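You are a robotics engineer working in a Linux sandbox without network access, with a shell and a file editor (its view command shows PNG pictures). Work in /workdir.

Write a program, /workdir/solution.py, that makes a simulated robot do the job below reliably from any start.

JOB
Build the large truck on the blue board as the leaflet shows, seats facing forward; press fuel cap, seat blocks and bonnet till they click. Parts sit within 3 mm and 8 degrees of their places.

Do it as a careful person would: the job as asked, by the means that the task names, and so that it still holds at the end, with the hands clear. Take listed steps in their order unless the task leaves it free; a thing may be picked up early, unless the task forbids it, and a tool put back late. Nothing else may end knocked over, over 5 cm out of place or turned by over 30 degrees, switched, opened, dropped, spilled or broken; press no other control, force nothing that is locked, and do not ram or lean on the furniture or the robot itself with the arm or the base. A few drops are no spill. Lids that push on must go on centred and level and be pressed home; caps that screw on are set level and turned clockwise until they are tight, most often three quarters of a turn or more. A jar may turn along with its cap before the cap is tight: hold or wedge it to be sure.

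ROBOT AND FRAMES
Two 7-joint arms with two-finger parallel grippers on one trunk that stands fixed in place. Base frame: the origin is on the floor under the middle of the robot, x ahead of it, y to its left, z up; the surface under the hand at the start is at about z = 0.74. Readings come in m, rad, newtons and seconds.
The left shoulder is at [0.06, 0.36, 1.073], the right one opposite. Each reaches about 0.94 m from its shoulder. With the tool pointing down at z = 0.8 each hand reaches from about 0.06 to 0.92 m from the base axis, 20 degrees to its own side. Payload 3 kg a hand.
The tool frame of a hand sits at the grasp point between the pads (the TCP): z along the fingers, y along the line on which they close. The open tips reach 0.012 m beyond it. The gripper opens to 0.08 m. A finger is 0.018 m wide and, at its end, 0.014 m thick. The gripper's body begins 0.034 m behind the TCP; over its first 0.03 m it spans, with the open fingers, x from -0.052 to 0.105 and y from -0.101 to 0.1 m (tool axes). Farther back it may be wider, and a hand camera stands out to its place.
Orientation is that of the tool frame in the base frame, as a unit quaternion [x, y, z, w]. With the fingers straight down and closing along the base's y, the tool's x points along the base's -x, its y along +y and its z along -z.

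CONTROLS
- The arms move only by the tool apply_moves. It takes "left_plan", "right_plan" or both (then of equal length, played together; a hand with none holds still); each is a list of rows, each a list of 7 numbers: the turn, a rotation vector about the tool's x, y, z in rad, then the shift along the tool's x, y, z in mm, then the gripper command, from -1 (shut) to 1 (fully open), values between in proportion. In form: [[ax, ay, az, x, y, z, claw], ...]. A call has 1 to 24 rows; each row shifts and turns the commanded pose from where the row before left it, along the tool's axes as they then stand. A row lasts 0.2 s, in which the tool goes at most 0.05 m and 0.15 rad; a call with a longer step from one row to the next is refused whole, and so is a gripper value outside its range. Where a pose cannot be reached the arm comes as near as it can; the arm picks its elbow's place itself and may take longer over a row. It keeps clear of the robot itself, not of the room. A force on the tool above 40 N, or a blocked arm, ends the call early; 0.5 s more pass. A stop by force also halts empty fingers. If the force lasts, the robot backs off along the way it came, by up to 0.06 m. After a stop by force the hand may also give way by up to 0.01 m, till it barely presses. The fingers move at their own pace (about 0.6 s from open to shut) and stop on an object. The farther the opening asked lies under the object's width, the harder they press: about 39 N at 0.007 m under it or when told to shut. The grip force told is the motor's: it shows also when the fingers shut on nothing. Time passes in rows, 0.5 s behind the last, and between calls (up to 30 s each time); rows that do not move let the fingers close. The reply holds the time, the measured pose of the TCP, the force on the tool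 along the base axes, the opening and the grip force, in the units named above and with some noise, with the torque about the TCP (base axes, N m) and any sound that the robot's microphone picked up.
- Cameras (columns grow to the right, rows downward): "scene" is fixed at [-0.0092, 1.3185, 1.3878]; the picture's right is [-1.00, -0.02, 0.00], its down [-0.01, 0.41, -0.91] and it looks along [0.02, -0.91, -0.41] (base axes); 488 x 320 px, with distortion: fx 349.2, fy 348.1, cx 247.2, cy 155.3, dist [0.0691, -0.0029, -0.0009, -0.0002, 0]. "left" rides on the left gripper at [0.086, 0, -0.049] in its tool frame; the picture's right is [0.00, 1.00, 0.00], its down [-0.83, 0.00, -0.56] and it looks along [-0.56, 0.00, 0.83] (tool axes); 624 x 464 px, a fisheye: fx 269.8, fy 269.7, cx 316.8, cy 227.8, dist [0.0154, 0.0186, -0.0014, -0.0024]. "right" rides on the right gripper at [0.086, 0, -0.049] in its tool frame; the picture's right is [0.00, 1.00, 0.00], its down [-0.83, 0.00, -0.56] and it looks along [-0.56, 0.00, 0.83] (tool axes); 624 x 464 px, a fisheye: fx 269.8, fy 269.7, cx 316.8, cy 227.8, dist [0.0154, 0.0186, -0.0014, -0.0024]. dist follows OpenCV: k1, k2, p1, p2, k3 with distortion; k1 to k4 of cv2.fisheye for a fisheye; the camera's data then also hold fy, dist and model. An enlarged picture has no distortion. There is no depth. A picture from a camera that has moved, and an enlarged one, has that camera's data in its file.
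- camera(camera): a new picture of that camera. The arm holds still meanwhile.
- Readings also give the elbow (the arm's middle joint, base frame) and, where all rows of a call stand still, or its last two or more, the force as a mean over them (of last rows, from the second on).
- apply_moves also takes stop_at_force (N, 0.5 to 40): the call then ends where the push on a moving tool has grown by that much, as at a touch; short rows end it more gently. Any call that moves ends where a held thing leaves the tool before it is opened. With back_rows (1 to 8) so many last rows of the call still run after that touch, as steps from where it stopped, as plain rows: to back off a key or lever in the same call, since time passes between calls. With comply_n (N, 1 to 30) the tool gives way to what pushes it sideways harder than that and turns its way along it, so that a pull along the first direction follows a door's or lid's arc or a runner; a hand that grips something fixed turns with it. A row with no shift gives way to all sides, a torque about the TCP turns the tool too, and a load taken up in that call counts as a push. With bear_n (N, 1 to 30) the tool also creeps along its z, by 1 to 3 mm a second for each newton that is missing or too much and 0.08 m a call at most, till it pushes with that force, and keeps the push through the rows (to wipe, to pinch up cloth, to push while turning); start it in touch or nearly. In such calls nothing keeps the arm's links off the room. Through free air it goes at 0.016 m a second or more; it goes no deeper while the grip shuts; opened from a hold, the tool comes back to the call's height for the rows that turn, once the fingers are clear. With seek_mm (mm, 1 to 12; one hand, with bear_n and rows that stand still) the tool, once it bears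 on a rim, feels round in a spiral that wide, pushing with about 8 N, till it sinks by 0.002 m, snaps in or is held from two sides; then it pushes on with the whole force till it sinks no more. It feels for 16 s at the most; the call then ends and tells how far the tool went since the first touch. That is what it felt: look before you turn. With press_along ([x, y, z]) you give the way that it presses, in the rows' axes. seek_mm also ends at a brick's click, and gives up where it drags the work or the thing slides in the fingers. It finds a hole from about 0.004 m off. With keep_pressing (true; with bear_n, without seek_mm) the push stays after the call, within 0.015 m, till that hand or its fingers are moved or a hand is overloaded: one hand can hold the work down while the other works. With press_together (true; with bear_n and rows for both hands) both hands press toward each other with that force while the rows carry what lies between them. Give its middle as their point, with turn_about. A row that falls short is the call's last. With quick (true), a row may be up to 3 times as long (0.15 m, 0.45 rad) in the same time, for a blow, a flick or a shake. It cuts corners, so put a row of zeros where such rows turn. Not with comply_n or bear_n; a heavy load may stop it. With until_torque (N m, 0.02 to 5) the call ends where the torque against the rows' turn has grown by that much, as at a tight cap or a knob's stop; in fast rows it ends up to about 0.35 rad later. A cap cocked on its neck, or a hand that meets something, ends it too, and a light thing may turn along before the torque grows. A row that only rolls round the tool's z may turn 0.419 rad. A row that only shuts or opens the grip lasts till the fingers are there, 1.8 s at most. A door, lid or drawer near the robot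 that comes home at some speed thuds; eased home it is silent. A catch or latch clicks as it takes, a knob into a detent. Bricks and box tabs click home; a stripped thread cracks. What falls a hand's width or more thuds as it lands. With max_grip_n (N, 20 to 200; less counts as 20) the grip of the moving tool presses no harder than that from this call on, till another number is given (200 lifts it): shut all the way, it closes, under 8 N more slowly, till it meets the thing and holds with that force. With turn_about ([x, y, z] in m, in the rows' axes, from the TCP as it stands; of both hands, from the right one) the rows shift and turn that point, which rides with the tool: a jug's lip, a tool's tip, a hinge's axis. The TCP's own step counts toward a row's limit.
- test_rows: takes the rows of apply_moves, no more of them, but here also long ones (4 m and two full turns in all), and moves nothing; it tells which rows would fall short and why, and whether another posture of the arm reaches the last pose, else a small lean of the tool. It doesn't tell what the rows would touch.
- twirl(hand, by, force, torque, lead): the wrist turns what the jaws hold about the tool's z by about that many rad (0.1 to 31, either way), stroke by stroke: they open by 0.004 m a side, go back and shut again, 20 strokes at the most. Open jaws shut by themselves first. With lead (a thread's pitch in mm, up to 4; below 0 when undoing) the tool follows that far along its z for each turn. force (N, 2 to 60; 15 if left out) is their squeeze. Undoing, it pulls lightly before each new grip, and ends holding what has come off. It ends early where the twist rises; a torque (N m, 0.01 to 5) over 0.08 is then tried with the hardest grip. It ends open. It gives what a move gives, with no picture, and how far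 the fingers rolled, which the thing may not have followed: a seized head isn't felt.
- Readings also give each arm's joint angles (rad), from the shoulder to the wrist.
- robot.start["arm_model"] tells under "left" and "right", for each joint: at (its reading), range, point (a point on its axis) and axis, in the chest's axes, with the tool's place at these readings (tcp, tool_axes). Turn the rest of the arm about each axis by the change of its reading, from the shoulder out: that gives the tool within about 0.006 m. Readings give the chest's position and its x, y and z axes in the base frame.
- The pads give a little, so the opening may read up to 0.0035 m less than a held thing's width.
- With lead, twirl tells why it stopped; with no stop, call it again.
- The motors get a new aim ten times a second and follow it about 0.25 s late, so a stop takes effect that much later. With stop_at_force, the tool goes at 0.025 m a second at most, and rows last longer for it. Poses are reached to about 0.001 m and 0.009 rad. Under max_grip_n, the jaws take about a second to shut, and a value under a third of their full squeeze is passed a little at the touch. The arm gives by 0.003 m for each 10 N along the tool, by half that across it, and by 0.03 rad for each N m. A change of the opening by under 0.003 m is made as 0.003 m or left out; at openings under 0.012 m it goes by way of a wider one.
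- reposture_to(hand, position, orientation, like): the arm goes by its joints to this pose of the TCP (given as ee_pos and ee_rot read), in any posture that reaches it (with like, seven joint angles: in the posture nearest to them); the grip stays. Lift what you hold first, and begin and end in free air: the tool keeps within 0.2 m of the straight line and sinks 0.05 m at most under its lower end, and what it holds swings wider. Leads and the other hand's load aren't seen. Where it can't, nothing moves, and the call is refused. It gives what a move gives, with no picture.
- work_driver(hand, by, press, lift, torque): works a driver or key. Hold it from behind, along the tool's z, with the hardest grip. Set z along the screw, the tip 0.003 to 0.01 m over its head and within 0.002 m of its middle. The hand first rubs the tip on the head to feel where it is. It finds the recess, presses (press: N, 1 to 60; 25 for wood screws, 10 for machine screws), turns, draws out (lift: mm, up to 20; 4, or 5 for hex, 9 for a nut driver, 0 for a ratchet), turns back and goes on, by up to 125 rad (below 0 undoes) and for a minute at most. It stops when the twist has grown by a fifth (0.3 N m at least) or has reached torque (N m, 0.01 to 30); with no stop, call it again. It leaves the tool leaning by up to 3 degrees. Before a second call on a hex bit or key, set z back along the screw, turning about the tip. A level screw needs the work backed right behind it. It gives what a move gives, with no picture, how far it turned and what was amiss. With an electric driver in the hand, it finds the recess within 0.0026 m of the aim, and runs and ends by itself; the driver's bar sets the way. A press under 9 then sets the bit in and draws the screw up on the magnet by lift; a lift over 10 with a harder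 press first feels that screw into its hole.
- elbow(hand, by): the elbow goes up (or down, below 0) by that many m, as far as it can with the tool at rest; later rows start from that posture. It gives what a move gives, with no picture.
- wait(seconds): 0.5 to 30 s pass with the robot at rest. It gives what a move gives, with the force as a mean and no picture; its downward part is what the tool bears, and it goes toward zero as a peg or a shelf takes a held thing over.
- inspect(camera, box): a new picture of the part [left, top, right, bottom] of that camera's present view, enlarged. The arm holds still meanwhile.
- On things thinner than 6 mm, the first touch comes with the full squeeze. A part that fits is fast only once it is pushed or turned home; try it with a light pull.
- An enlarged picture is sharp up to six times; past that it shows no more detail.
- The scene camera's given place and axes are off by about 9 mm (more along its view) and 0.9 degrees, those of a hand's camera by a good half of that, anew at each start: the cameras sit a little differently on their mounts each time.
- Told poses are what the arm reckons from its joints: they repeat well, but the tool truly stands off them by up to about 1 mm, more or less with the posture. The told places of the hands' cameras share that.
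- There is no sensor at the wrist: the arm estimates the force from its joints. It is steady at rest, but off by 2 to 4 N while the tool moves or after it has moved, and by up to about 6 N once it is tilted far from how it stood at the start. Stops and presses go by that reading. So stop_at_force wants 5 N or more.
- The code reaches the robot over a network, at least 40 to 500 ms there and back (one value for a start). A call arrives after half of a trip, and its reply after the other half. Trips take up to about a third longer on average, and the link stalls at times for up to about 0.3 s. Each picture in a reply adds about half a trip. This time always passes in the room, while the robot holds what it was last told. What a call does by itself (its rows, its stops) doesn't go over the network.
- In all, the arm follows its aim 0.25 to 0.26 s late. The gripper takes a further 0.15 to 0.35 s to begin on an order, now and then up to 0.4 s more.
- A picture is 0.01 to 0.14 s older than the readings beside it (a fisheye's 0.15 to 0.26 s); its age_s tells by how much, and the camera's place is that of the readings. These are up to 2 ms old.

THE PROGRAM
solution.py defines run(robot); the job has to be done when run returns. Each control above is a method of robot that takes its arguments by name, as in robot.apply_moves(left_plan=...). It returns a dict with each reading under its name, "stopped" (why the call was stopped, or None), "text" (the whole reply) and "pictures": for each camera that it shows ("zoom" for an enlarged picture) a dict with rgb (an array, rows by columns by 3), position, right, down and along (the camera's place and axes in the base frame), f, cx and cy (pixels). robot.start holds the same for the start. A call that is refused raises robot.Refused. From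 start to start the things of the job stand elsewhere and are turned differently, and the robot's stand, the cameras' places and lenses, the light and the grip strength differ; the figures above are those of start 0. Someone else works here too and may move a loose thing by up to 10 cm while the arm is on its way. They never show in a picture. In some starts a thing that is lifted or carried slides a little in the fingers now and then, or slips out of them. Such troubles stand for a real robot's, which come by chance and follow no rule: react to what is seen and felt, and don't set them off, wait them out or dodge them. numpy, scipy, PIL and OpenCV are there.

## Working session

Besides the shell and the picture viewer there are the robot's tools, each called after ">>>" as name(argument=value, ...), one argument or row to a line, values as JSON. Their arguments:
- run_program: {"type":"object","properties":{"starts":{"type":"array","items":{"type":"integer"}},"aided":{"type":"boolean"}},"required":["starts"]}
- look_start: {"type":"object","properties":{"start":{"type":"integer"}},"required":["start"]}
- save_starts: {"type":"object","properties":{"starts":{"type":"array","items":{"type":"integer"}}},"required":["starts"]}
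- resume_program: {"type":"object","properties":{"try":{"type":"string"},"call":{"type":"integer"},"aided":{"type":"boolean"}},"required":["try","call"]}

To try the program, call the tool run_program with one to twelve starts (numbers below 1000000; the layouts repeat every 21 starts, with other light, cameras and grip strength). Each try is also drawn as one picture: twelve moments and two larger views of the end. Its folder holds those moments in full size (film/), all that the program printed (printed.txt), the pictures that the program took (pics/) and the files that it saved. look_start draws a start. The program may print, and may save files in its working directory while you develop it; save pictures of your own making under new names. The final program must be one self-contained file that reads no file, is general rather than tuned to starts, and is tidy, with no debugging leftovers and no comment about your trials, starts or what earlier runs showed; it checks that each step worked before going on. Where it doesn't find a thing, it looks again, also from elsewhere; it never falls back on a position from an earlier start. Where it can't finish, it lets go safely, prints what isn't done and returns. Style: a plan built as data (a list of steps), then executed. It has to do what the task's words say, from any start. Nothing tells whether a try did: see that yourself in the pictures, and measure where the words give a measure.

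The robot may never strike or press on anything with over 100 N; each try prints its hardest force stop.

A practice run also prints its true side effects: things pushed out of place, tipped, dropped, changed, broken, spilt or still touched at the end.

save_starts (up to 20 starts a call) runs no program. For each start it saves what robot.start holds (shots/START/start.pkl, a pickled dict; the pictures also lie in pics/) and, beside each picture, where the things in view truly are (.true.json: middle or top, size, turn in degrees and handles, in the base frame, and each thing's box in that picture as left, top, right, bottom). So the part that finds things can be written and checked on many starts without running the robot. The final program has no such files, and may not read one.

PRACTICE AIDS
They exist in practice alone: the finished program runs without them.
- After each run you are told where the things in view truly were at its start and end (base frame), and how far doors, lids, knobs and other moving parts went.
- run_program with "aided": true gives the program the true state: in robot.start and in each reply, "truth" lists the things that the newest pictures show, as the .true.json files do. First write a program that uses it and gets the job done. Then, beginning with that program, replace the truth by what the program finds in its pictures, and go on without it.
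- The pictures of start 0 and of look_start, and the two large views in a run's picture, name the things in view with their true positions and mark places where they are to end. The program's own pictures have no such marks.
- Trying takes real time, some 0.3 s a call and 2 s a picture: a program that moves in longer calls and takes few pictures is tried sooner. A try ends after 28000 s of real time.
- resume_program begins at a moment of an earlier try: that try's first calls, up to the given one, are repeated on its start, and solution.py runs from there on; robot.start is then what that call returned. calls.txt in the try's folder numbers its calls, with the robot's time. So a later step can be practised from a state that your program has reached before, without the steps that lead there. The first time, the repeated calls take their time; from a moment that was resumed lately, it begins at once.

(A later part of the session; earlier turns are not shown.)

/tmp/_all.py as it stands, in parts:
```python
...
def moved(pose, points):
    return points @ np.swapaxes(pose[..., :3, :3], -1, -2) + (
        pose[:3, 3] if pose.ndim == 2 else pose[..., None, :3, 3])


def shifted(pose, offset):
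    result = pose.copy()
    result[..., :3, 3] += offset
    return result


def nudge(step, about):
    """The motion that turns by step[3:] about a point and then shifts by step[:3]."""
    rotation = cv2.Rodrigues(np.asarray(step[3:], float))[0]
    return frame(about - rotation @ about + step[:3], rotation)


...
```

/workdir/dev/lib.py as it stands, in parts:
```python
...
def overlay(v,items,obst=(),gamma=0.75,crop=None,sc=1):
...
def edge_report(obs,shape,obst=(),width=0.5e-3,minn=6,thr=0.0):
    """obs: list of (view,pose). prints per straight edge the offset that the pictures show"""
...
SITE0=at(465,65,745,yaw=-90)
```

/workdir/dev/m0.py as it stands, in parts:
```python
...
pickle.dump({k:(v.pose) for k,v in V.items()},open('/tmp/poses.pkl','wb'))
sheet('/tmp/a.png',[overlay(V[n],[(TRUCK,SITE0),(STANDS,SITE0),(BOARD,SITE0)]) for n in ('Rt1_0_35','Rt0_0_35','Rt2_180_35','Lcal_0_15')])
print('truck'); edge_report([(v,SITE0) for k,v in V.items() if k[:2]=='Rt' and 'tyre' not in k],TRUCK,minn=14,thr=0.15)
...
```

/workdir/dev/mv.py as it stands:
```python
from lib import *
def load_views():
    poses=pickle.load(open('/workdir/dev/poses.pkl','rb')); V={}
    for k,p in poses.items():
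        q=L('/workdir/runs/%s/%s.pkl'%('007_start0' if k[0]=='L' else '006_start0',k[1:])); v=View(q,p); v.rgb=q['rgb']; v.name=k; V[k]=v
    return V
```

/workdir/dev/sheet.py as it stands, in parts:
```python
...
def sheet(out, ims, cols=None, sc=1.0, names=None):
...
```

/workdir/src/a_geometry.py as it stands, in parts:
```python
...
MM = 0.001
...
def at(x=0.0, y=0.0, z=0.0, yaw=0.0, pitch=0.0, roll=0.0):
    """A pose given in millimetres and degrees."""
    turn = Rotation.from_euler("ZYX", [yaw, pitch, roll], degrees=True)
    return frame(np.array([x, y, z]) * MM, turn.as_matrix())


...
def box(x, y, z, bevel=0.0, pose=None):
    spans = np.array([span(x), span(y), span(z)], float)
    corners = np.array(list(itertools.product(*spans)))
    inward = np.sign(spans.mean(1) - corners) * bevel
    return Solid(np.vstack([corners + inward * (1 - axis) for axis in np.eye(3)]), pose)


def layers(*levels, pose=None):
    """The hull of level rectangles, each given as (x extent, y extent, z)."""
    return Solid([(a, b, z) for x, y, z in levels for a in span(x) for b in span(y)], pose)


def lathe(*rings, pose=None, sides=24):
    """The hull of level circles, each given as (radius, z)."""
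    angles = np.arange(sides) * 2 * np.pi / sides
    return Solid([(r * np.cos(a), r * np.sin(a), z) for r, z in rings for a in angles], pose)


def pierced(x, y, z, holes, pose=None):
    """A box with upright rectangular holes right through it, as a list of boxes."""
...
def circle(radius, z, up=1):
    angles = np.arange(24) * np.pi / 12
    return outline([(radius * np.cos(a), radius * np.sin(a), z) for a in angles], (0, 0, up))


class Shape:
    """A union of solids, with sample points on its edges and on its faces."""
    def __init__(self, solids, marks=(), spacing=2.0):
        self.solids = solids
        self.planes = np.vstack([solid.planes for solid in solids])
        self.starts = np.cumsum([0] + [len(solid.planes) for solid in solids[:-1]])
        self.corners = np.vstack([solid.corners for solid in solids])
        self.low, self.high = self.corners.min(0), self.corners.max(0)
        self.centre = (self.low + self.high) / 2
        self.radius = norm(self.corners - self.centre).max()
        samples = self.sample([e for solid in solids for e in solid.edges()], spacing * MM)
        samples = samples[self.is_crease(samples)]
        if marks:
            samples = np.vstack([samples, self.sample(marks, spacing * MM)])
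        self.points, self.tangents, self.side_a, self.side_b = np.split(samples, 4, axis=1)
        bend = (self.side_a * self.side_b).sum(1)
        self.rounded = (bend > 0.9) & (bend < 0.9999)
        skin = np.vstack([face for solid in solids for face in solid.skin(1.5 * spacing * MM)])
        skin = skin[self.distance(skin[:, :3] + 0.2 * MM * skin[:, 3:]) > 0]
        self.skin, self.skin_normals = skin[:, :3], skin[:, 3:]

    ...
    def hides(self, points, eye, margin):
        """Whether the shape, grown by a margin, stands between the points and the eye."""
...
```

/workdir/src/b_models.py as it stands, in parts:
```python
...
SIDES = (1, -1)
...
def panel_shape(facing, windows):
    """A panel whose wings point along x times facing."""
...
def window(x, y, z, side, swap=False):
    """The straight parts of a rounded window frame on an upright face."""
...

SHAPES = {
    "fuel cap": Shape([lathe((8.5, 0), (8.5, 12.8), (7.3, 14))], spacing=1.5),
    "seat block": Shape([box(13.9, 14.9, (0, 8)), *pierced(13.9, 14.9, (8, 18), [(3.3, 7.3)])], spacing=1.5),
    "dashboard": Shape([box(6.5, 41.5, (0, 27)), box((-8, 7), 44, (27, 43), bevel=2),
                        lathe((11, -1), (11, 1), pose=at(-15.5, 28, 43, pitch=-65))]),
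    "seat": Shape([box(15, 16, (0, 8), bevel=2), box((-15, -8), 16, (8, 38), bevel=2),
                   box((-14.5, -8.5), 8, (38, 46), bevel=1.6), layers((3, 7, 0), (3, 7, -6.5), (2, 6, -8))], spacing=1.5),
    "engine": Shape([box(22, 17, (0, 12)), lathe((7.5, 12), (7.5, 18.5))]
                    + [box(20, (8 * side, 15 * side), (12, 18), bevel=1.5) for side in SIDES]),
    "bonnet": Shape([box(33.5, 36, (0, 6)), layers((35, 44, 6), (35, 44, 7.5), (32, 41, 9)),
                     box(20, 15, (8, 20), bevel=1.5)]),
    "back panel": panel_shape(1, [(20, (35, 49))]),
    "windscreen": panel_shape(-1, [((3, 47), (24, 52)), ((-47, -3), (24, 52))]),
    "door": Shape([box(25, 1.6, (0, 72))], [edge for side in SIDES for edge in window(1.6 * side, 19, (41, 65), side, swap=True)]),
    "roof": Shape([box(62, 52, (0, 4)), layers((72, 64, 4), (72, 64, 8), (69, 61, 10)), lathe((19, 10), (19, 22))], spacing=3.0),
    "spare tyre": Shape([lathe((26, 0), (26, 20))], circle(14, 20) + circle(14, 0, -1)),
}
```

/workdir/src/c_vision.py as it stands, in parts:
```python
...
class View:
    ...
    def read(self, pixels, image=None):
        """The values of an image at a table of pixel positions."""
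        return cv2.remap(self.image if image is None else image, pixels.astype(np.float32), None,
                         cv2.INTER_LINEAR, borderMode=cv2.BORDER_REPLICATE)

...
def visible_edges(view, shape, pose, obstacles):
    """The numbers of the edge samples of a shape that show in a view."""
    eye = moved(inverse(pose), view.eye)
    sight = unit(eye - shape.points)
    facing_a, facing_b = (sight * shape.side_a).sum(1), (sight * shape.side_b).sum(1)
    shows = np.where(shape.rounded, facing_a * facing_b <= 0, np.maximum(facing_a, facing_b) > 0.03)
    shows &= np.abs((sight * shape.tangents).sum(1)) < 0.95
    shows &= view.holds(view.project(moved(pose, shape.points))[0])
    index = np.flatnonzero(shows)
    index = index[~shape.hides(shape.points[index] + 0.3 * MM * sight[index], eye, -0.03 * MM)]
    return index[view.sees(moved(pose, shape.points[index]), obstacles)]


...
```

View /tmp/a.png

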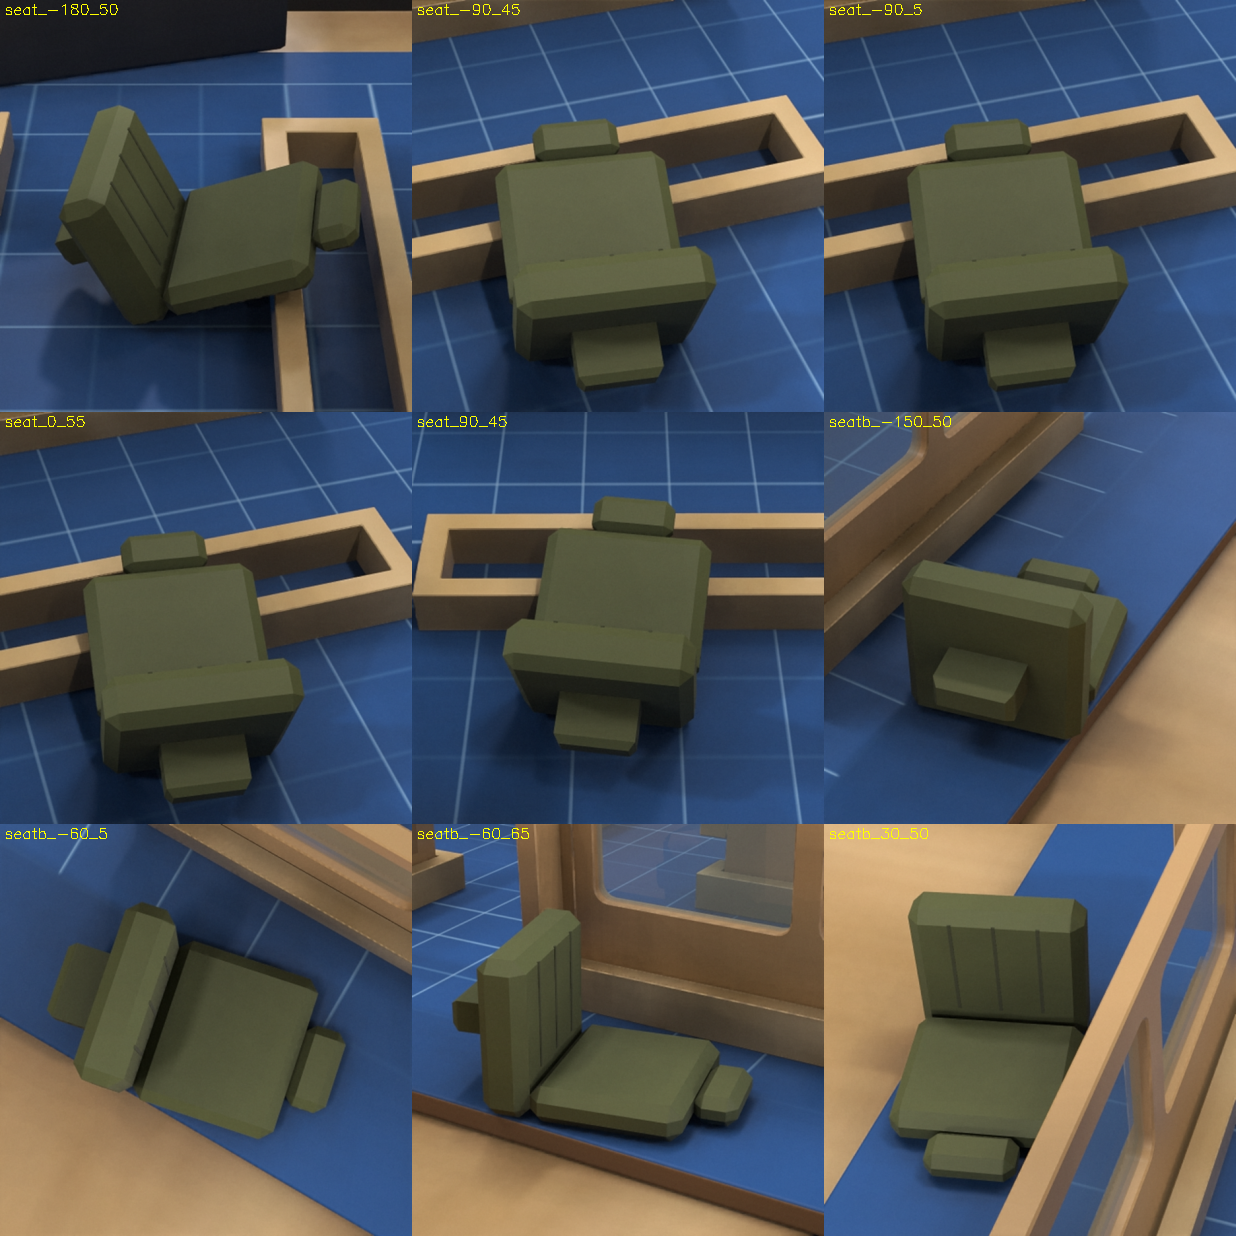

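View /tmp/b.png

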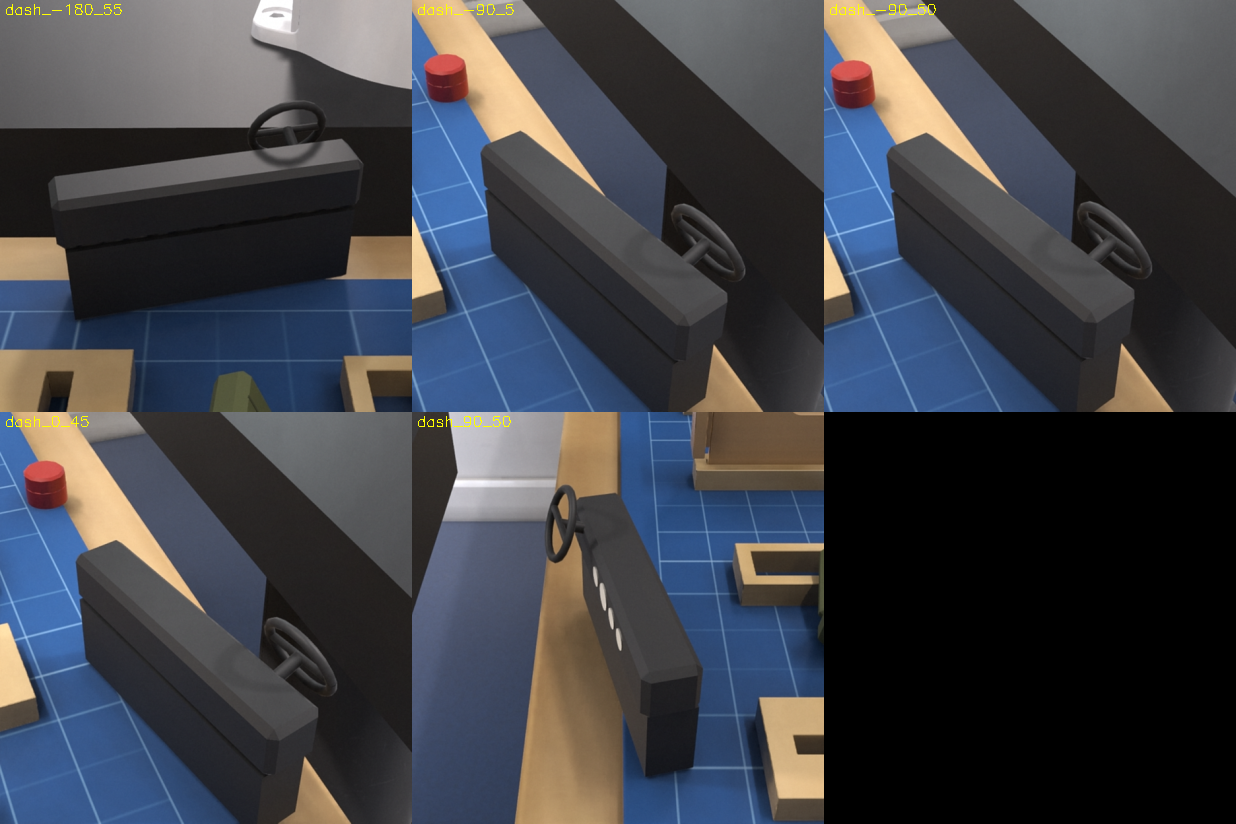

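```bash
cd /workdir; cat > dev/m1.py <<'E'
from mv import *
V=load_views()
FX=[(TRUCK,SITE0),(STANDS,SITE0)]
def multi(name,vs,p0,spread=(3,3,1,6,3,3),n=12):
    sh=SHAPES[name]; rng=np.random.default_rng(0); best=None
    for k in range(n):
        p=p0 if k==0 else nudge(rng.normal(size=6)*np.r_[np.array(spread[:3])*MM,np.radians(spread[4]),np.radians(spread[5]),np.radians(spread[3])],moved(p0,sh.centre))@p0
        f=fit(vs,sh,p,FX,reach=3*MM)
        if best is None or f.score>best.score: best=f
    return best
def rep(p): return np.r_[p[:3,3]*1e3,Rotation.from_matrix(p[:3,:3]).as_euler('ZYX',degrees=True)]
def centred(name,c,yaw,pitch=0,roll=0):
    p=at(0,0,0,yaw,pitch,roll); return shifted(p,np.array(c)*MM-moved(p,SHAPES[name].centre))
JOBS={
 'seatb':('seat',[centred('seat',(380,478,760),y,-90) for y in (30,210)],['Lseatb_-150_50','Lseatb_-60_5','Lseatb_-60_65','Lseatb_30_50']),
 'seatR':('seat',[centred('seat',(573,120,760),y,-90) for y in (94,274)],['Rseat_0_0','Rseat_0_45','Rseat_180_20','Rseat_90_60']),
 'dash':('dashboard',[centred('dashboard',(261,241,772),14)],['Ldash_-180_55','Ldash_-90_5','Ldash_0_45','Ldash_90_50','Lcal_0_15']),
 'eng':('engine',[at(571,-311,745,76)],['Reng_0_0','Reng_0_45','Reng_180_45','Reng_90_60']),
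 'roof':('roof',[at(323,-284,745,-78)],['Rroof_0_0','Rroof_0_45','Rroof_180_45','Rroof_90_60']),
 'tyre':('spare tyre',[at(547,-196,745)],['Rtyre_0_0','Rtyre_0_45','Rtyre_180_45','Rtyre_90_60']),
 'cap':('fuel cap',[at(270,101,745)],['Rcap_0_0','Rcap_0_25','Rcap_180_45','Rcap_90_60']),
 'blk':('seat block',[at(483,-302,745,-72)],['Rblk_0_0','Rblk_0_45','Rblk_180_45','Rblk_90_60']),
 'bon':('bonnet',[at(293.3,-84.9,745,-73.6)],['Rbon_0_0','Rbon_0_25','Rbon_180_45','Rbon_90_60']),
 'door':('door',[SITE0@at(x,y,0) for x,y in DOOR_STANDS],['Ldoor_-180_50','Ldoor_-90_55','Ldoor_0_5','Ldoor_0_55']),
 'back':('back panel',[SITE0@at(-300,-110,0)],['Lback_-90_45','Lback_-90_5','Lback_0_40','Lback_90_50']),
 'wind':('windscreen',[SITE0@at(-377,-110,0)],['Lwind_-90_5','Lwind_-90_55','Lwind_0_40','Lwind_90_45']),
}
ims=[]
for j in sys.argv[1:]:
    name,ps,vn=JOBS[j]; vs=[V[n] for n in vn]; sh=SHAPES[name]
    f=max((multi(name,vs,p) for p in ps),key=lambda f:f.score*min(1,f.count/100))
    per=[fit([v],sh,f.pose,FX,reach=1.5*MM,slack=(0.0004,0.004)) for v in vs]
    print(j,rep(f.pose),round(f.score,2),[round(q.score,2) for q in per])
    edge_report([(v,q.pose) for v,q in zip(vs,per)],sh,FX,width=0.7e-3,minn=5,thr=0.15)
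    ims+=[overlay(v,[(sh,q.pose)],FX,crop=400,sc=1,gamma=0.55 if j in('dash','seatb') else 0.9) for v,q in list(zip(vs,per))[:4]]
sheet('/tmp/a.png',ims,cols=4)
E
python dev/m1.py seatb seatR dash
```

```text
seatb [ 394.95  485.63  761.69 -142.3   -84.06  163.86] 0.21 [0.18, 0.2, 0.26, 0.2]
x(6.0,-8.0)>(6.1,-8.7)s4 x(7.0,-6.5)>(5.9,-6.4)s0 x(-14.0,0.0)>(-13.5,0.1)s2 x(14.0,0.0)>(13.8,-0.6)s3 x(-16.0,2.0)>(-17.1,1.7)s3 x(16.0,2.0)>(16.1,2.7)s1 x(16.0,6.0)>(15.9,6.6)s1 x(-14.0,8.0)>(-14.8,8.0)s1 x(14.0,8.0)>(12.2,7.8)s4 x(16.0,36.0)>(15.3,35.7)s2 y(2.0,-8.0)>(2.7,-8.0)s1 y(3.0,-6.5)>(3.9,-6.9)s2 y(-13.0,0.0)>(-13.3,-0.3)s2 y(3.0,0.0)>(1.8,-0.6)s1 y(13.0,0.0)>(13.4,-0.2)s1 y(-15.0,2.0)>(-15.2,1.8)s2 y(15.0,2.0)>(15.2,1.7)s1 y(-10.0,8.0)>(-10.2,8.2)s4 y(-8.0,10.0)>(-8.4,9.9)s4 y(-8.0,36.0)>(-8.3,36.0)s3 y(-13.0,38.0)>(-12.6,37.4)s1 y(-10.1,38.0)>(-10.3,37.8)s2 y(-10.0,38.0)>(-10.4,37.8)s2 y(-8.5,39.6)>(-10.7,39.1)s1 y(-8.5,44.4)>(-8.3,44.5)s3 y(-12.9,46.0)>(-12.6,45.5)s3 y(-10.1,46.0)>(-11.0,45.6)s3 z(-10.0,-16.0)>(-10.0,-15.8)s2 z(13.0,-16.0)>(13.3,-16.1)s6 z(-8.0,-14.0)>(-7.0,-14.1)s3 z(15.0,-14.0)>(14.4,-15.6)s3 z(-10.1,-8.0)>(-8.6,-6.7)s1 z(3.0,-7.0)>(2.6,-6.8)s0 z(-8.5,-6.4)>(-7.9,-6.0)s3 z(-8.5,6.4)>(-10.3,7.3)s0 z(-3.0,7.0)>(-3.2,7.0)s1 z(3.0,7.0)>(2.5,6.9)s1 z(-12.9,8.0)>(-13.2,9.0)s4 z(-10.1,8.0)>(-9.5,9.5)s2 z(-8.0,14.0)>(-7.7,14.3)s1 z(15.0,14.0)>(14.2,14.2)s1 z(-13.0,16.0)>(-12.7,16.1)s4 z(-10.0,16.0)>(-10.3,15.9)s3 z(13.0,16.0)>(12.1,15.3)s0
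seatR [569.97 138.25 760.63 -77.79 -87.47 178.33] 0.45 [0.51, 0.6, 0.46, 0.41]
x(-14.0,0.0)>(-14.0,0.3)s6 x(16.0,6.0)>(16.4,6.0)s8 x(14.0,8.0)>(13.9,8.4)s5 y(2.0,-8.0)>(2.0,-8.4)s7 y(3.0,-6.5)>(3.2,-7.0)s3 y(13.0,0.0)>(12.3,-0.0)s6 y(15.0,6.0)>(15.3,6.7)s5 y(-10.0,8.0)>(-10.0,7.6)s5 y(13.0,8.0)>(13.2,9.0)s6 y(-8.0,10.0)>(-8.7,10.1)s8 y(-15.0,36.0)>(-14.7,35.7)s3 y(-8.0,36.0)>(-8.0,35.8)s5 y(-13.0,38.0)>(-12.8,37.8)s2 y(-10.1,38.0)>(-9.9,38.0)s7 y(-10.0,38.0)>(-10.2,38.1)s6 y(-8.5,39.6)>(-8.2,39.7)s5 y(-8.5,44.4)>(-8.6,44.2)s6 y(-10.1,46.0)>(-9.9,46.0)s6 z(-10.0,-16.0)>(-9.8,-16.0)s6 z(13.0,-16.0)>(12.7,-15.9)s7 z(-8.0,-14.0)>(-7.7,-13.8)s3 z(15.0,-14.0)>(14.4,-13.7)s3 z(-10.1,-8.0)>(-9.8,-8.0)s5 z(3.0,-7.0)>(2.2,-7.0)s7 z(-8.5,-6.4)>(-8.2,-6.2)s5 z(-8.5,6.4)>(-8.3,6.3)s5 z(3.0,7.0)>(2.6,7.0)s8 z(-12.9,8.0)>(-12.3,8.0)s5 z(-8.0,14.0)>(-7.8,13.9)s6 z(15.0,14.0)>(14.7,13.9)s8 z(-13.0,16.0)>(-13.1,15.8)s7 z(-10.0,16.0)>(-10.2,16.1)s7 z(13.0,16.0)>(12.3,16.1)s7
dash [268.06 243.39 744.31  13.65   0.22   0.37] 0.42 [0.53, 0.46, 0.45, 0.36, 0.39]
x(-41.5,0.0)>(-41.3,0.1)s6 x(41.5,0.0)>(41.4,1.6)s7 x(44.0,29.0)>(43.7,28.5)s4 x(-44.0,41.0)>(-44.1,40.8)s8 x(44.0,41.0)>(44.2,41.1)s7 x(42.0,43.0)>(42.1,43.2)s2 y(-6.5,0.0)>(-6.2,0.1)s7 y(6.5,0.0)>(6.6,0.8)s6 y(6.5,27.0)>(6.5,26.7)s5 y(-8.0,29.0)>(-8.2,28.9)s2 y(7.0,29.0)>(6.9,28.7)s5 y(-8.0,41.0)>(-7.7,42.4)s3 y(-6.0,43.0)>(-7.1,43.2)s6 z(-6.0,-44.0)>(-6.8,-43.8)s7 z(-8.0,-42.0)>(-8.8,-41.8)s8 z(7.0,-42.0)>(7.2,-41.8)s6 z(6.5,-41.5)>(7.2,-42.0)s7 z(-6.5,41.5)>(-6.7,41.9)s8 z(6.5,41.5)>(7.2,41.9)s6 z(-6.0,44.0)>(-6.3,44.4)s7 z(5.0,44.0)>(5.2,44.0)s7
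```

View /tmp/a.png

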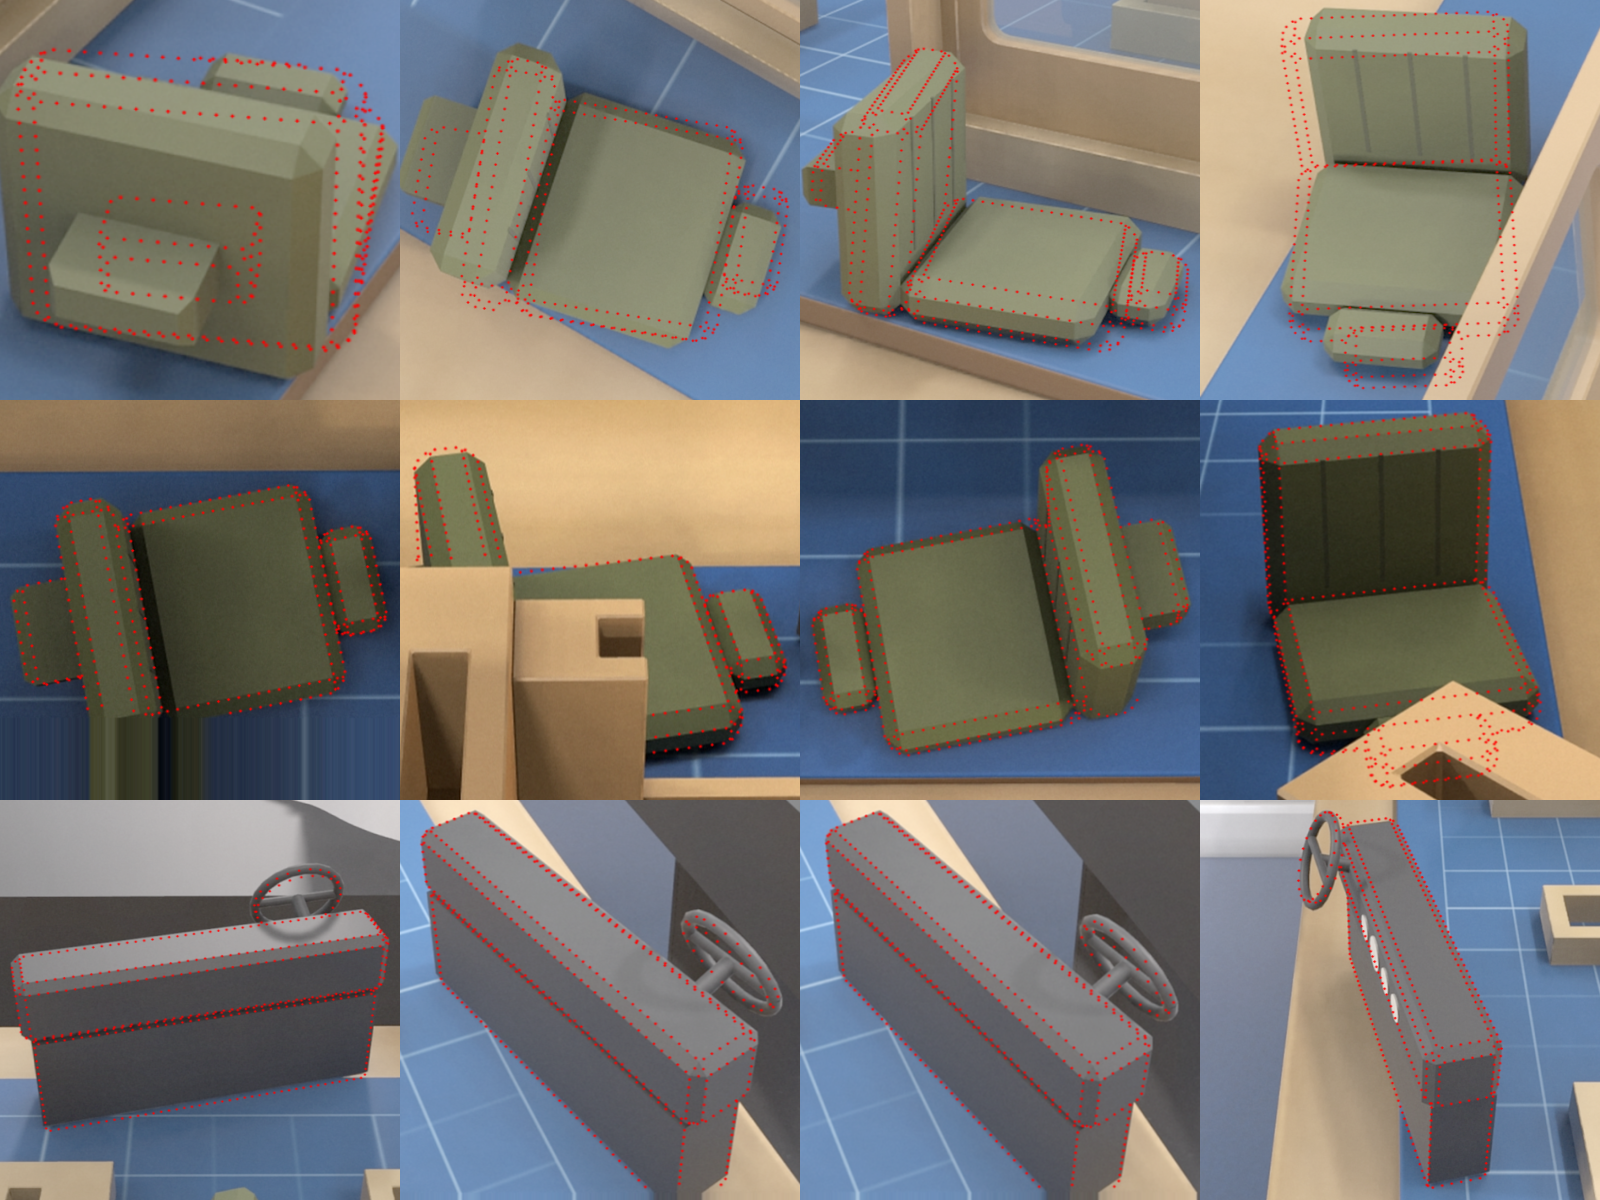

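```bash
cd /workdir; python dev/m1.py eng roof tyre cap; cp /tmp/a.png /tmp/b.png;  python dev/m1.py blk bon
```

```text
eng [ 570.97 -311.21  745.24   76.45    0.31    0.61] 0.43 [0.56, 0.46, 0.44, 0.4]
x(-17.0,0.0)>(-17.0,0.4)s7 x(-17.0,12.0)>(-17.0,13.0)s6 x(-9.5,12.0)>(-9.3,11.8)s8 x(17.0,12.0)>(17.0,12.9)s8 x(-15.0,13.5)>(-15.3,13.6)s6 x(-8.0,13.5)>(-8.0,13.1)s7 x(8.0,13.5)>(7.9,13.3)s6 x(15.0,13.5)>(15.2,13.4)s9 x(-15.0,16.5)>(-14.8,15.3)s5 x(-8.0,16.5)>(-8.0,16.7)s6 x(8.0,16.5)>(7.8,16.5)s6 x(15.0,16.5)>(15.4,15.9)s2 x(-13.5,18.0)>(-14.6,18.1)s6 x(9.5,18.0)>(9.3,18.0)s6 x(13.5,18.0)>(14.6,17.9)s5 y(-22.0,12.0)>(-22.0,12.8)s7 y(22.0,12.0)>(22.0,12.8)s7 y(-20.0,16.5)>(-20.4,16.7)s6 y(20.0,16.5)>(20.3,16.8)s4 y(18.5,18.0)>(18.6,18.2)s6 z(-22.0,-17.0)>(-21.8,-17.1)s5 z(22.0,-17.0)>(22.1,-17.2)s6 z(-20.0,-13.5)>(-20.0,-14.6)s3 z(-7.2,-1.9)>(-7.4,-1.2)s6 z(7.2,1.9)>(7.2,1.4)s6 z(22.0,17.0)>(22.0,16.6)s5
roof [ 323.1  -284.08  745.22  -77.9     0.07   -0.04] 0.36 [0.4, 0.35, 0.38, 0.32]
x(-64.0,4.0)>(-63.2,4.4)s8 x(64.0,4.0)>(63.3,4.4)s0 x(-61.0,10.0)>(-60.2,10.8)s4 x(61.0,10.0)>(61.0,11.6)s1 x(-18.7,22.0)>(-19.9,20.5)s5 x(-18.7,22.0)>(-19.7,20.8)s3 x(18.7,22.0)>(19.6,22.8)s1 x(18.7,22.0)>(19.5,21.5)s1 y(-69.0,10.0)>(-68.1,9.9)s4 y(69.0,10.0)>(68.2,9.8)s5 y(-18.7,22.0)>(-19.7,21.5)s3 y(18.7,22.0)>(19.5,21.7)s3 y(-18.7,22.0)>(-19.6,21.4)s4 y(18.7,22.0)>(19.7,20.4)s3 z(18.4,-4.9)>(19.1,-5.7)s4
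tyre [ 546.31 -195.71  745.03   -4.98    0.21    1.38] 0.37 [0.3, 0.44, 0.28, 0.48]
x(-25.6,20.0)>(-26.1,20.6)s3 x(-25.6,20.0)>(-26.2,20.9)s3 x(-13.8,20.0)>(-14.1,20.3)s6 x(13.8,20.0)>(13.9,20.2)s6 x(13.8,20.0)>(14.5,20.0)s6 x(25.6,20.0)>(26.2,19.4)s4 x(25.6,20.0)>(26.0,19.7)s2 y(25.6,0.0)>(25.7,-0.5)s4 y(25.6,20.0)>(26.6,20.5)s2 y(13.8,20.0)>(14.5,19.3)s2 y(13.8,20.0)>(14.5,19.0)s5 y(25.6,20.0)>(26.5,20.3)s2 z(26.0,0.0)>(25.8,0.0)s5 z(0.0,26.0)>(0.0,26.2)s4
cap [269.98 101.   745.25   5.4    0.33   0.05] 0.73 [0.66, 0.78, 0.73, 0.75]

blk [ 483.23 -301.88  744.71  -71.83    0.32    0.26] 0.68 [0.79, 0.67, 0.66, 0.67]
x(-14.9,0.0)>(-14.5,-0.1)s6 x(14.9,0.0)>(14.5,0.3)s4 x(-7.3,8.0)>(-7.4,8.8)s5 y(-13.9,0.0)>(-13.7,0.0)s7 y(13.9,0.0)>(13.8,0.3)s6 y(-3.3,18.0)>(-3.2,17.8)s8 z(-13.9,-14.9)>(-14.1,-15.0)s6 z(3.3,7.3)>(3.5,7.2)s5 z(-13.9,14.9)>(-14.1,14.4)s6 z(13.9,14.9)>(14.1,14.9)s5
bon [292.89 -84.56 746.26 -73.57   0.01   0.61] 0.3 [0.29, 0.36, 0.32, 0.3]
x(-44.0,6.0)>(-43.8,5.7)s5 x(44.0,7.5)>(44.4,6.9)s7 x(-41.0,9.0)>(-41.5,9.7)s1 x(41.0,9.0)>(39.0,10.3)s0 x(-15.0,9.5)>(-14.7,9.9)s7 x(-15.0,18.5)>(-15.7,18.9)s7 x(15.0,18.5)>(15.0,19.7)s3 x(-13.5,20.0)>(-14.0,20.1)s3 x(13.5,20.0)>(12.8,19.8)s2 y(33.5,0.0)>(34.1,-0.4)s5 y(35.0,6.0)>(34.9,7.4)s5 y(-35.0,7.5)>(-34.5,7.7)s6 y(35.0,7.5)>(34.5,6.9)s3 y(-32.0,9.0)>(-32.1,9.6)s3 y(32.0,9.0)>(32.0,9.3)s3 y(20.0,9.5)>(19.9,9.7)s6 y(-20.0,18.5)>(-20.2,17.9)s5 y(20.0,18.5)>(20.0,18.0)s5 y(18.5,20.0)>(18.5,19.6)s6 z(-18.5,-15.0)>(-18.5,-15.5)s3 z(18.5,-15.0)>(18.6,-15.4)s4 z(20.0,-13.5)>(20.2,-13.6)s4 z(20.0,13.5)>(20.6,14.7)s5 z(18.5,15.0)>(18.7,16.5)s4
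```

View /tmp/b.png

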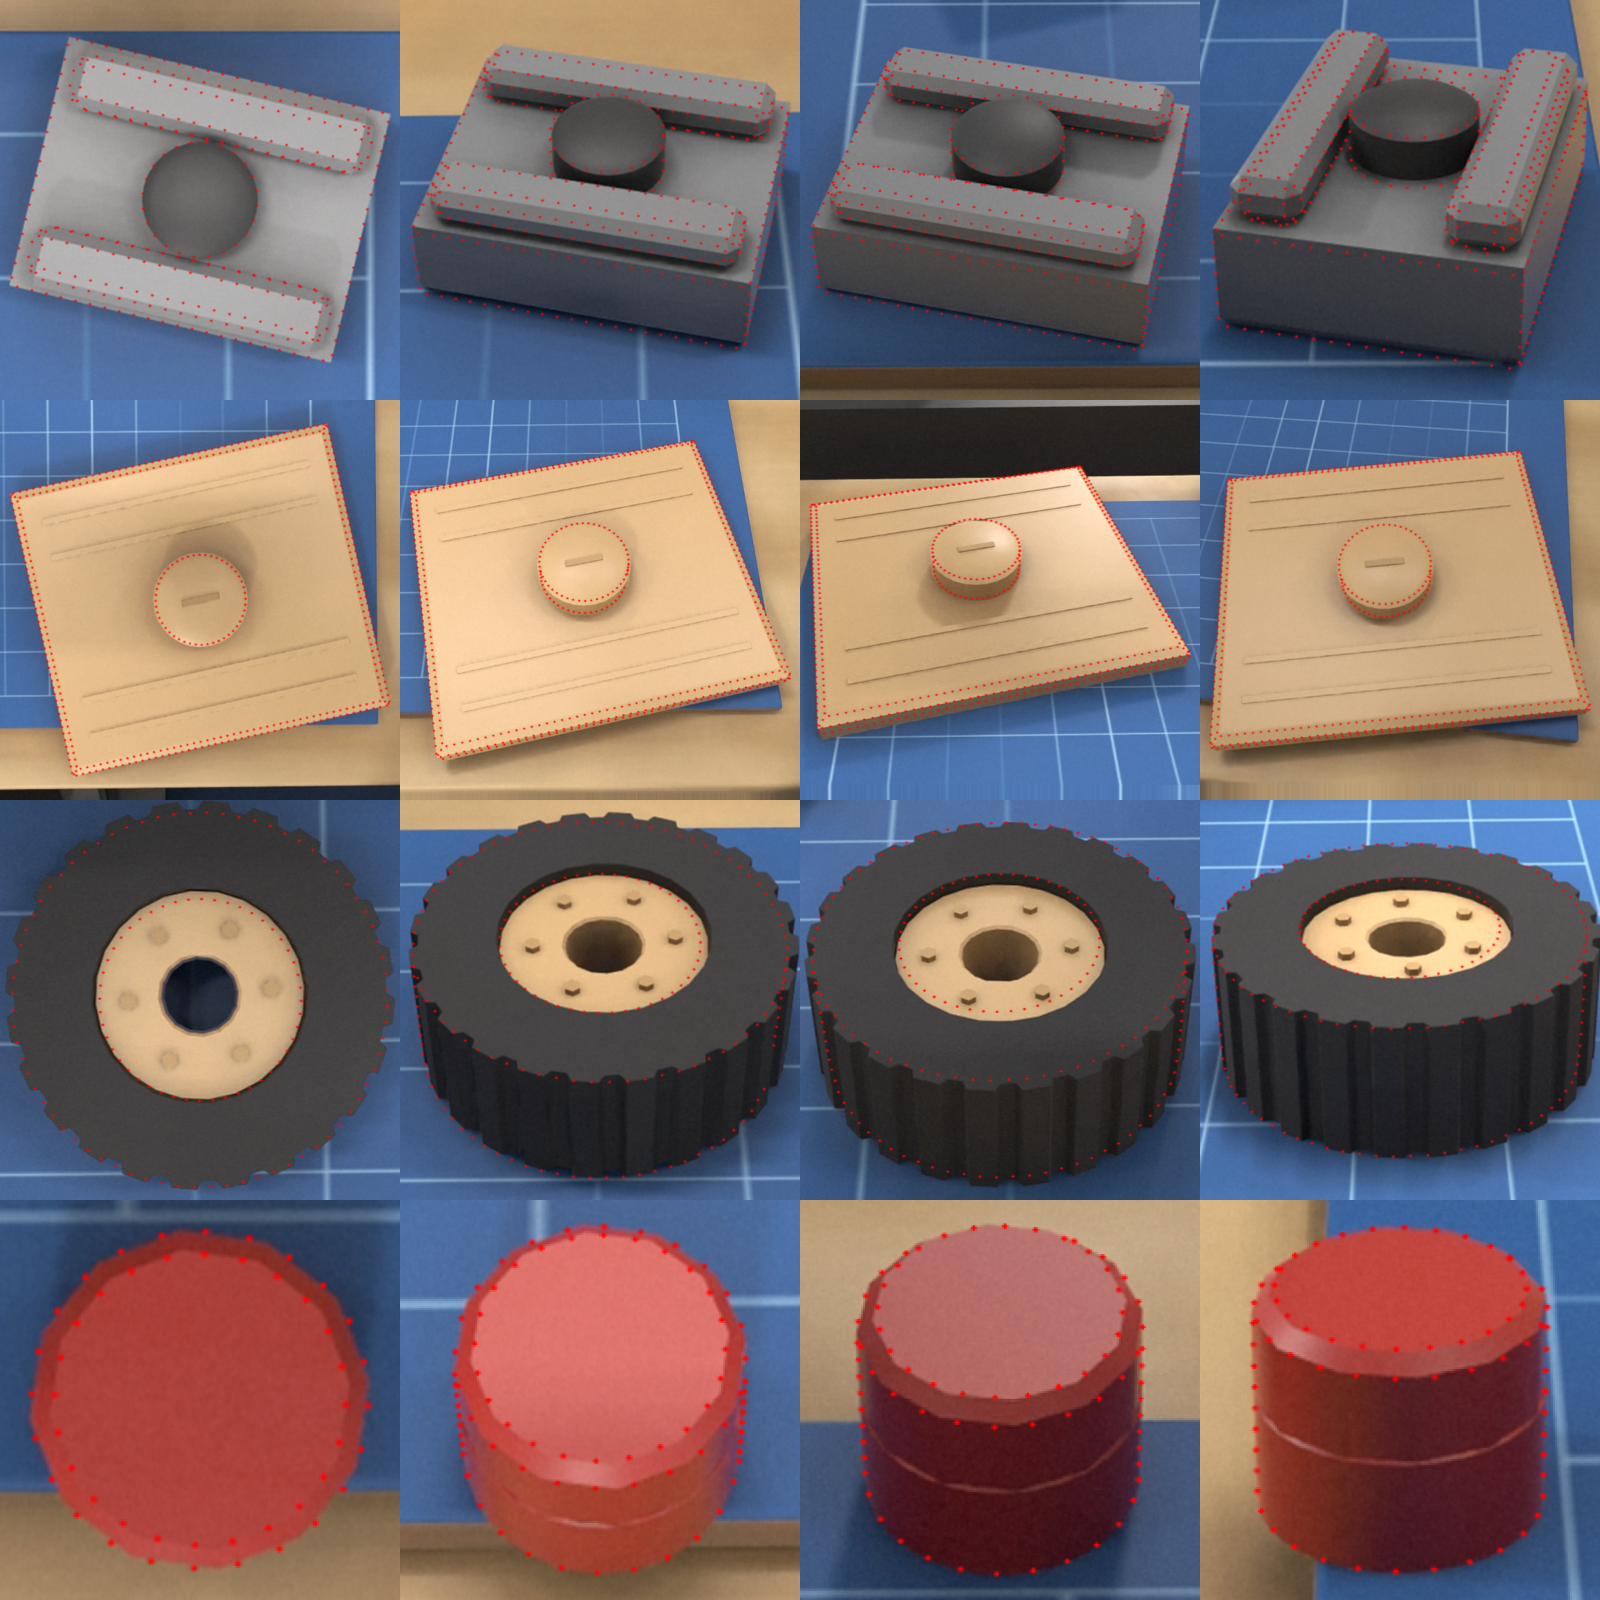

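View /tmp/a.png

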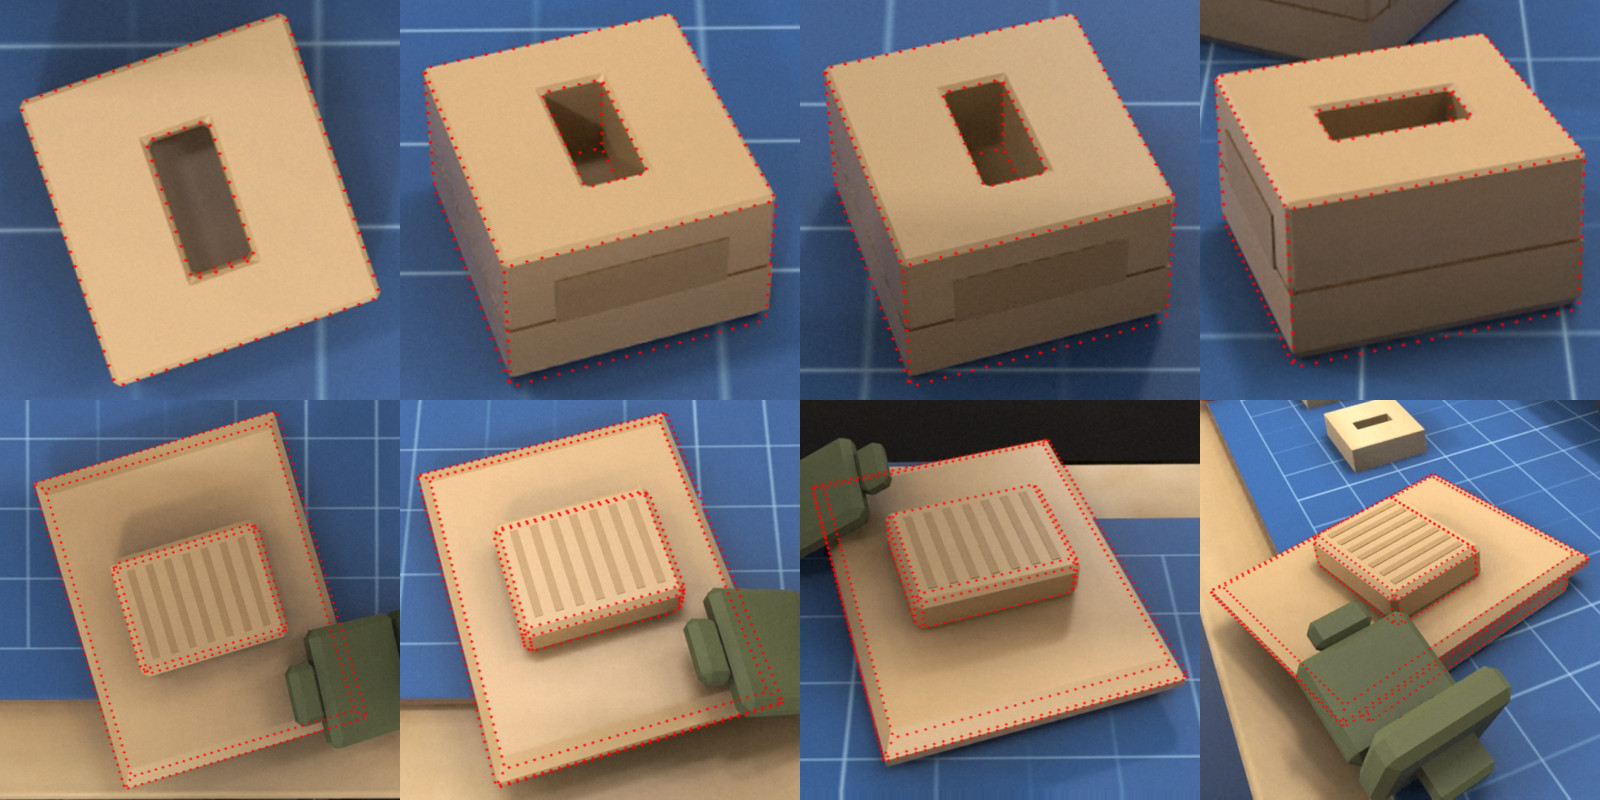

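```bash
cd /workdir; python - <<'E'
s=open('src/b_models.py').read()
a=s.index('SHAPES = {')
s=s[:a]+'''SHAPES = {
    "fuel cap": Shape([lathe((8.4, 0), (8.4, 12.8), (7.3, 14))], spacing=1.5),
    "seat block": Shape([layers((12.8, 13.8, 0), (14, 15, 1.2), (14, 15, 9)),
                         *pierced(14, 15, (9, 17.7), [(3.3, 7.3)])], spacing=1.5),
    "dashboard": Shape([layers((6, 41, 0), (7, 42, 1), (7, 42, 26.2)), box((-9, 7), 44, (26.2, 42.3), bevel=2),
                        lathe((11.6, -0.5), (11.6, 0.5), pose=at(-15.5, 28, 42.2, pitch=-65))]),
    "seat": Shape([box(15, 16, (0, 8), bevel=2), box((-15, -8), 16, (8, 38), bevel=2),
                   box((-14.5, -8.5), 8, (38, 46), bevel=1.6), layers((3, 7, 0), (3, 7, -6.8), (2, 6, -8))], spacing=1.5),
    "engine": Shape([layers((21, 16, 0), (22, 17, 1), (22, 17, 13)), lathe((7.5, 13), (7.5, 18.8))]
                    + [box(20, (8 * side, 16 * side), (12, 18.2), bevel=1.4) for side in SIDES]),
    "bonnet": Shape([box(34, 36.5, (0, 6.5)), layers((34.6, 44, 6.5), (34.6, 44, 8.3), (32, 41.4, 10.7)),
                     box(20, 15, (9, 21), bevel=1.5)]),
    "back panel": panel_shape(1, [(20, (35, 49))]),
    "windscreen": panel_shape(-1, [((3, 47), (24, 52)), ((-47, -3), (24, 52))]),
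    "door": Shape([box(25, 2, (0, 72))], [edge for side in SIDES for edge in window(2 * side, 19, (41, 65), side, swap=True)]),
    "roof": Shape([box(60, 52, (0, 4)), layers((71, 63, 4), (72, 64, 5), (72, 64, 8), (68, 60, 10)), lathe((20, 10), (20, 21.8))], spacing=3.0),
    "spare tyre": Shape([lathe((26.6, 0), (26.6, 20))],
                        circle(14.5, 19) + circle(5.6, 18) + circle(14.5, 1, -1) + circle(5.6, 2, -1)),
}
'''
s=s.replace("1.75","2")
open('src/b_models.py','w').write(s)
s=open('src/a_geometry.py').read()
s=s.replace("        self.rounded = (bend > 0.9) & (bend < 0.9999)\n","        self.drawn = bend > 0.9999\n        self.rounded = (bend > 0.9) & ~self.drawn\n")
open('src/a_geometry.py','w').write(s)
s=open('src/c_vision.py').read()
s=s.replace("index = index[~shape.hides(shape.points[index] + 0.3 * MM * sight[index], eye, -0.03 * MM)]","index = index[shape.drawn[index] | ~shape.hides(shape.points[index] + 0.3 * MM * sight[index], eye, -0.03 * MM)]")
open('src/c_vision.py','w').write(s)
E
sed -i 's/spread=(3,3,1,6,3,3)/spread=(1.5,1.5,1,3,3,3)/' dev/m1.py; python dev/m1.py door back wind
```

```text
door [485.5  310.19 744.46 -90.15   0.11   0.02] 0.68 [0.69, 0.82, 0.65, 0.66]
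x(-2.0,41.0)>(-2.4,41.6)s5 x(-2.0,65.0)>(-1.9,64.7)s4 x(2.0,65.0)>(1.3,66.0)s4 y(25.0,72.0)>(24.9,72.4)s7 z(-19.0,-2.0)>(-18.7,-2.0)s8 z(19.0,-2.0)>(18.7,-2.0)s6 z(25.0,-2.0)>(24.8,-2.0)s8 z(-19.0,2.0)>(-18.8,2.0)s7 z(19.0,2.0)>(18.8,2.0)s7
back [355.17 365.56 744.9  -89.95   3.77  -0.08] 0.51 [0.55, 0.62, 0.79, 0.63]
x(-55.0,16.0)>(-55.4,16.5)s7 x(55.0,16.0)>(55.9,15.4)s3 x(-60.0,58.0)>(-59.5,58.8)s7 x(-55.0,58.0)>(-54.8,57.9)s7 x(55.0,58.0)>(54.7,58.1)s7 x(60.0,58.0)>(59.8,58.2)s7 y(-2.0,16.0)>(-1.7,16.6)s3 y(-2.0,35.0)>(-1.5,33.6)s6 y(2.0,35.0)>(1.6,35.4)s6 y(-2.0,49.0)>(-2.7,51.0)s6 y(2.0,49.0)>(1.3,49.9)s8 z(11.0,-55.0)>(10.9,-54.8)s4 z(-2.0,60.0)>(-2.0,59.8)s7
wind [355.37 441.88 745.37 -89.81  -2.91  -0.11] 0.49 [0.36, 0.69, 0.61, 0.63]
x(-60.0,16.0)>(-59.6,16.0)s7 x(-55.0,16.0)>(-55.6,15.9)s6 x(55.0,16.0)>(55.5,15.2)s4 x(-60.0,58.0)>(-59.9,58.5)s5 x(-55.0,58.0)>(-55.0,57.8)s5 x(55.0,58.0)>(55.3,56.8)s6 x(60.0,58.0)>(60.4,57.0)s6 y(-2.0,16.0)>(-2.8,18.9)s2 y(-2.0,24.0)>(-2.4,24.4)s5 y(2.0,24.0)>(1.7,23.5)s8 y(-2.0,52.0)>(-1.8,52.2)s6 y(2.0,52.0)>(1.7,52.2)s7 z(2.0,-60.0)>(2.5,-59.9)s7 z(2.0,-52.0)>(1.9,-51.8)s5 z(2.0,-47.0)>(1.3,-47.0)s7 z(2.0,-3.0)>(1.8,-3.0)s5 z(2.0,3.0)>(1.1,2.9)s7 z(-2.0,47.0)>(-2.0,47.2)s5 z(2.0,47.0)>(1.7,47.1)s3 z(2.0,52.0)>(1.4,52.0)s4 z(-11.0,55.0)>(-11.4,55.1)s6 z(-11.0,60.0)>(-10.9,59.8)s6 z(2.0,60.0)>(0.8,60.4)s7
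```

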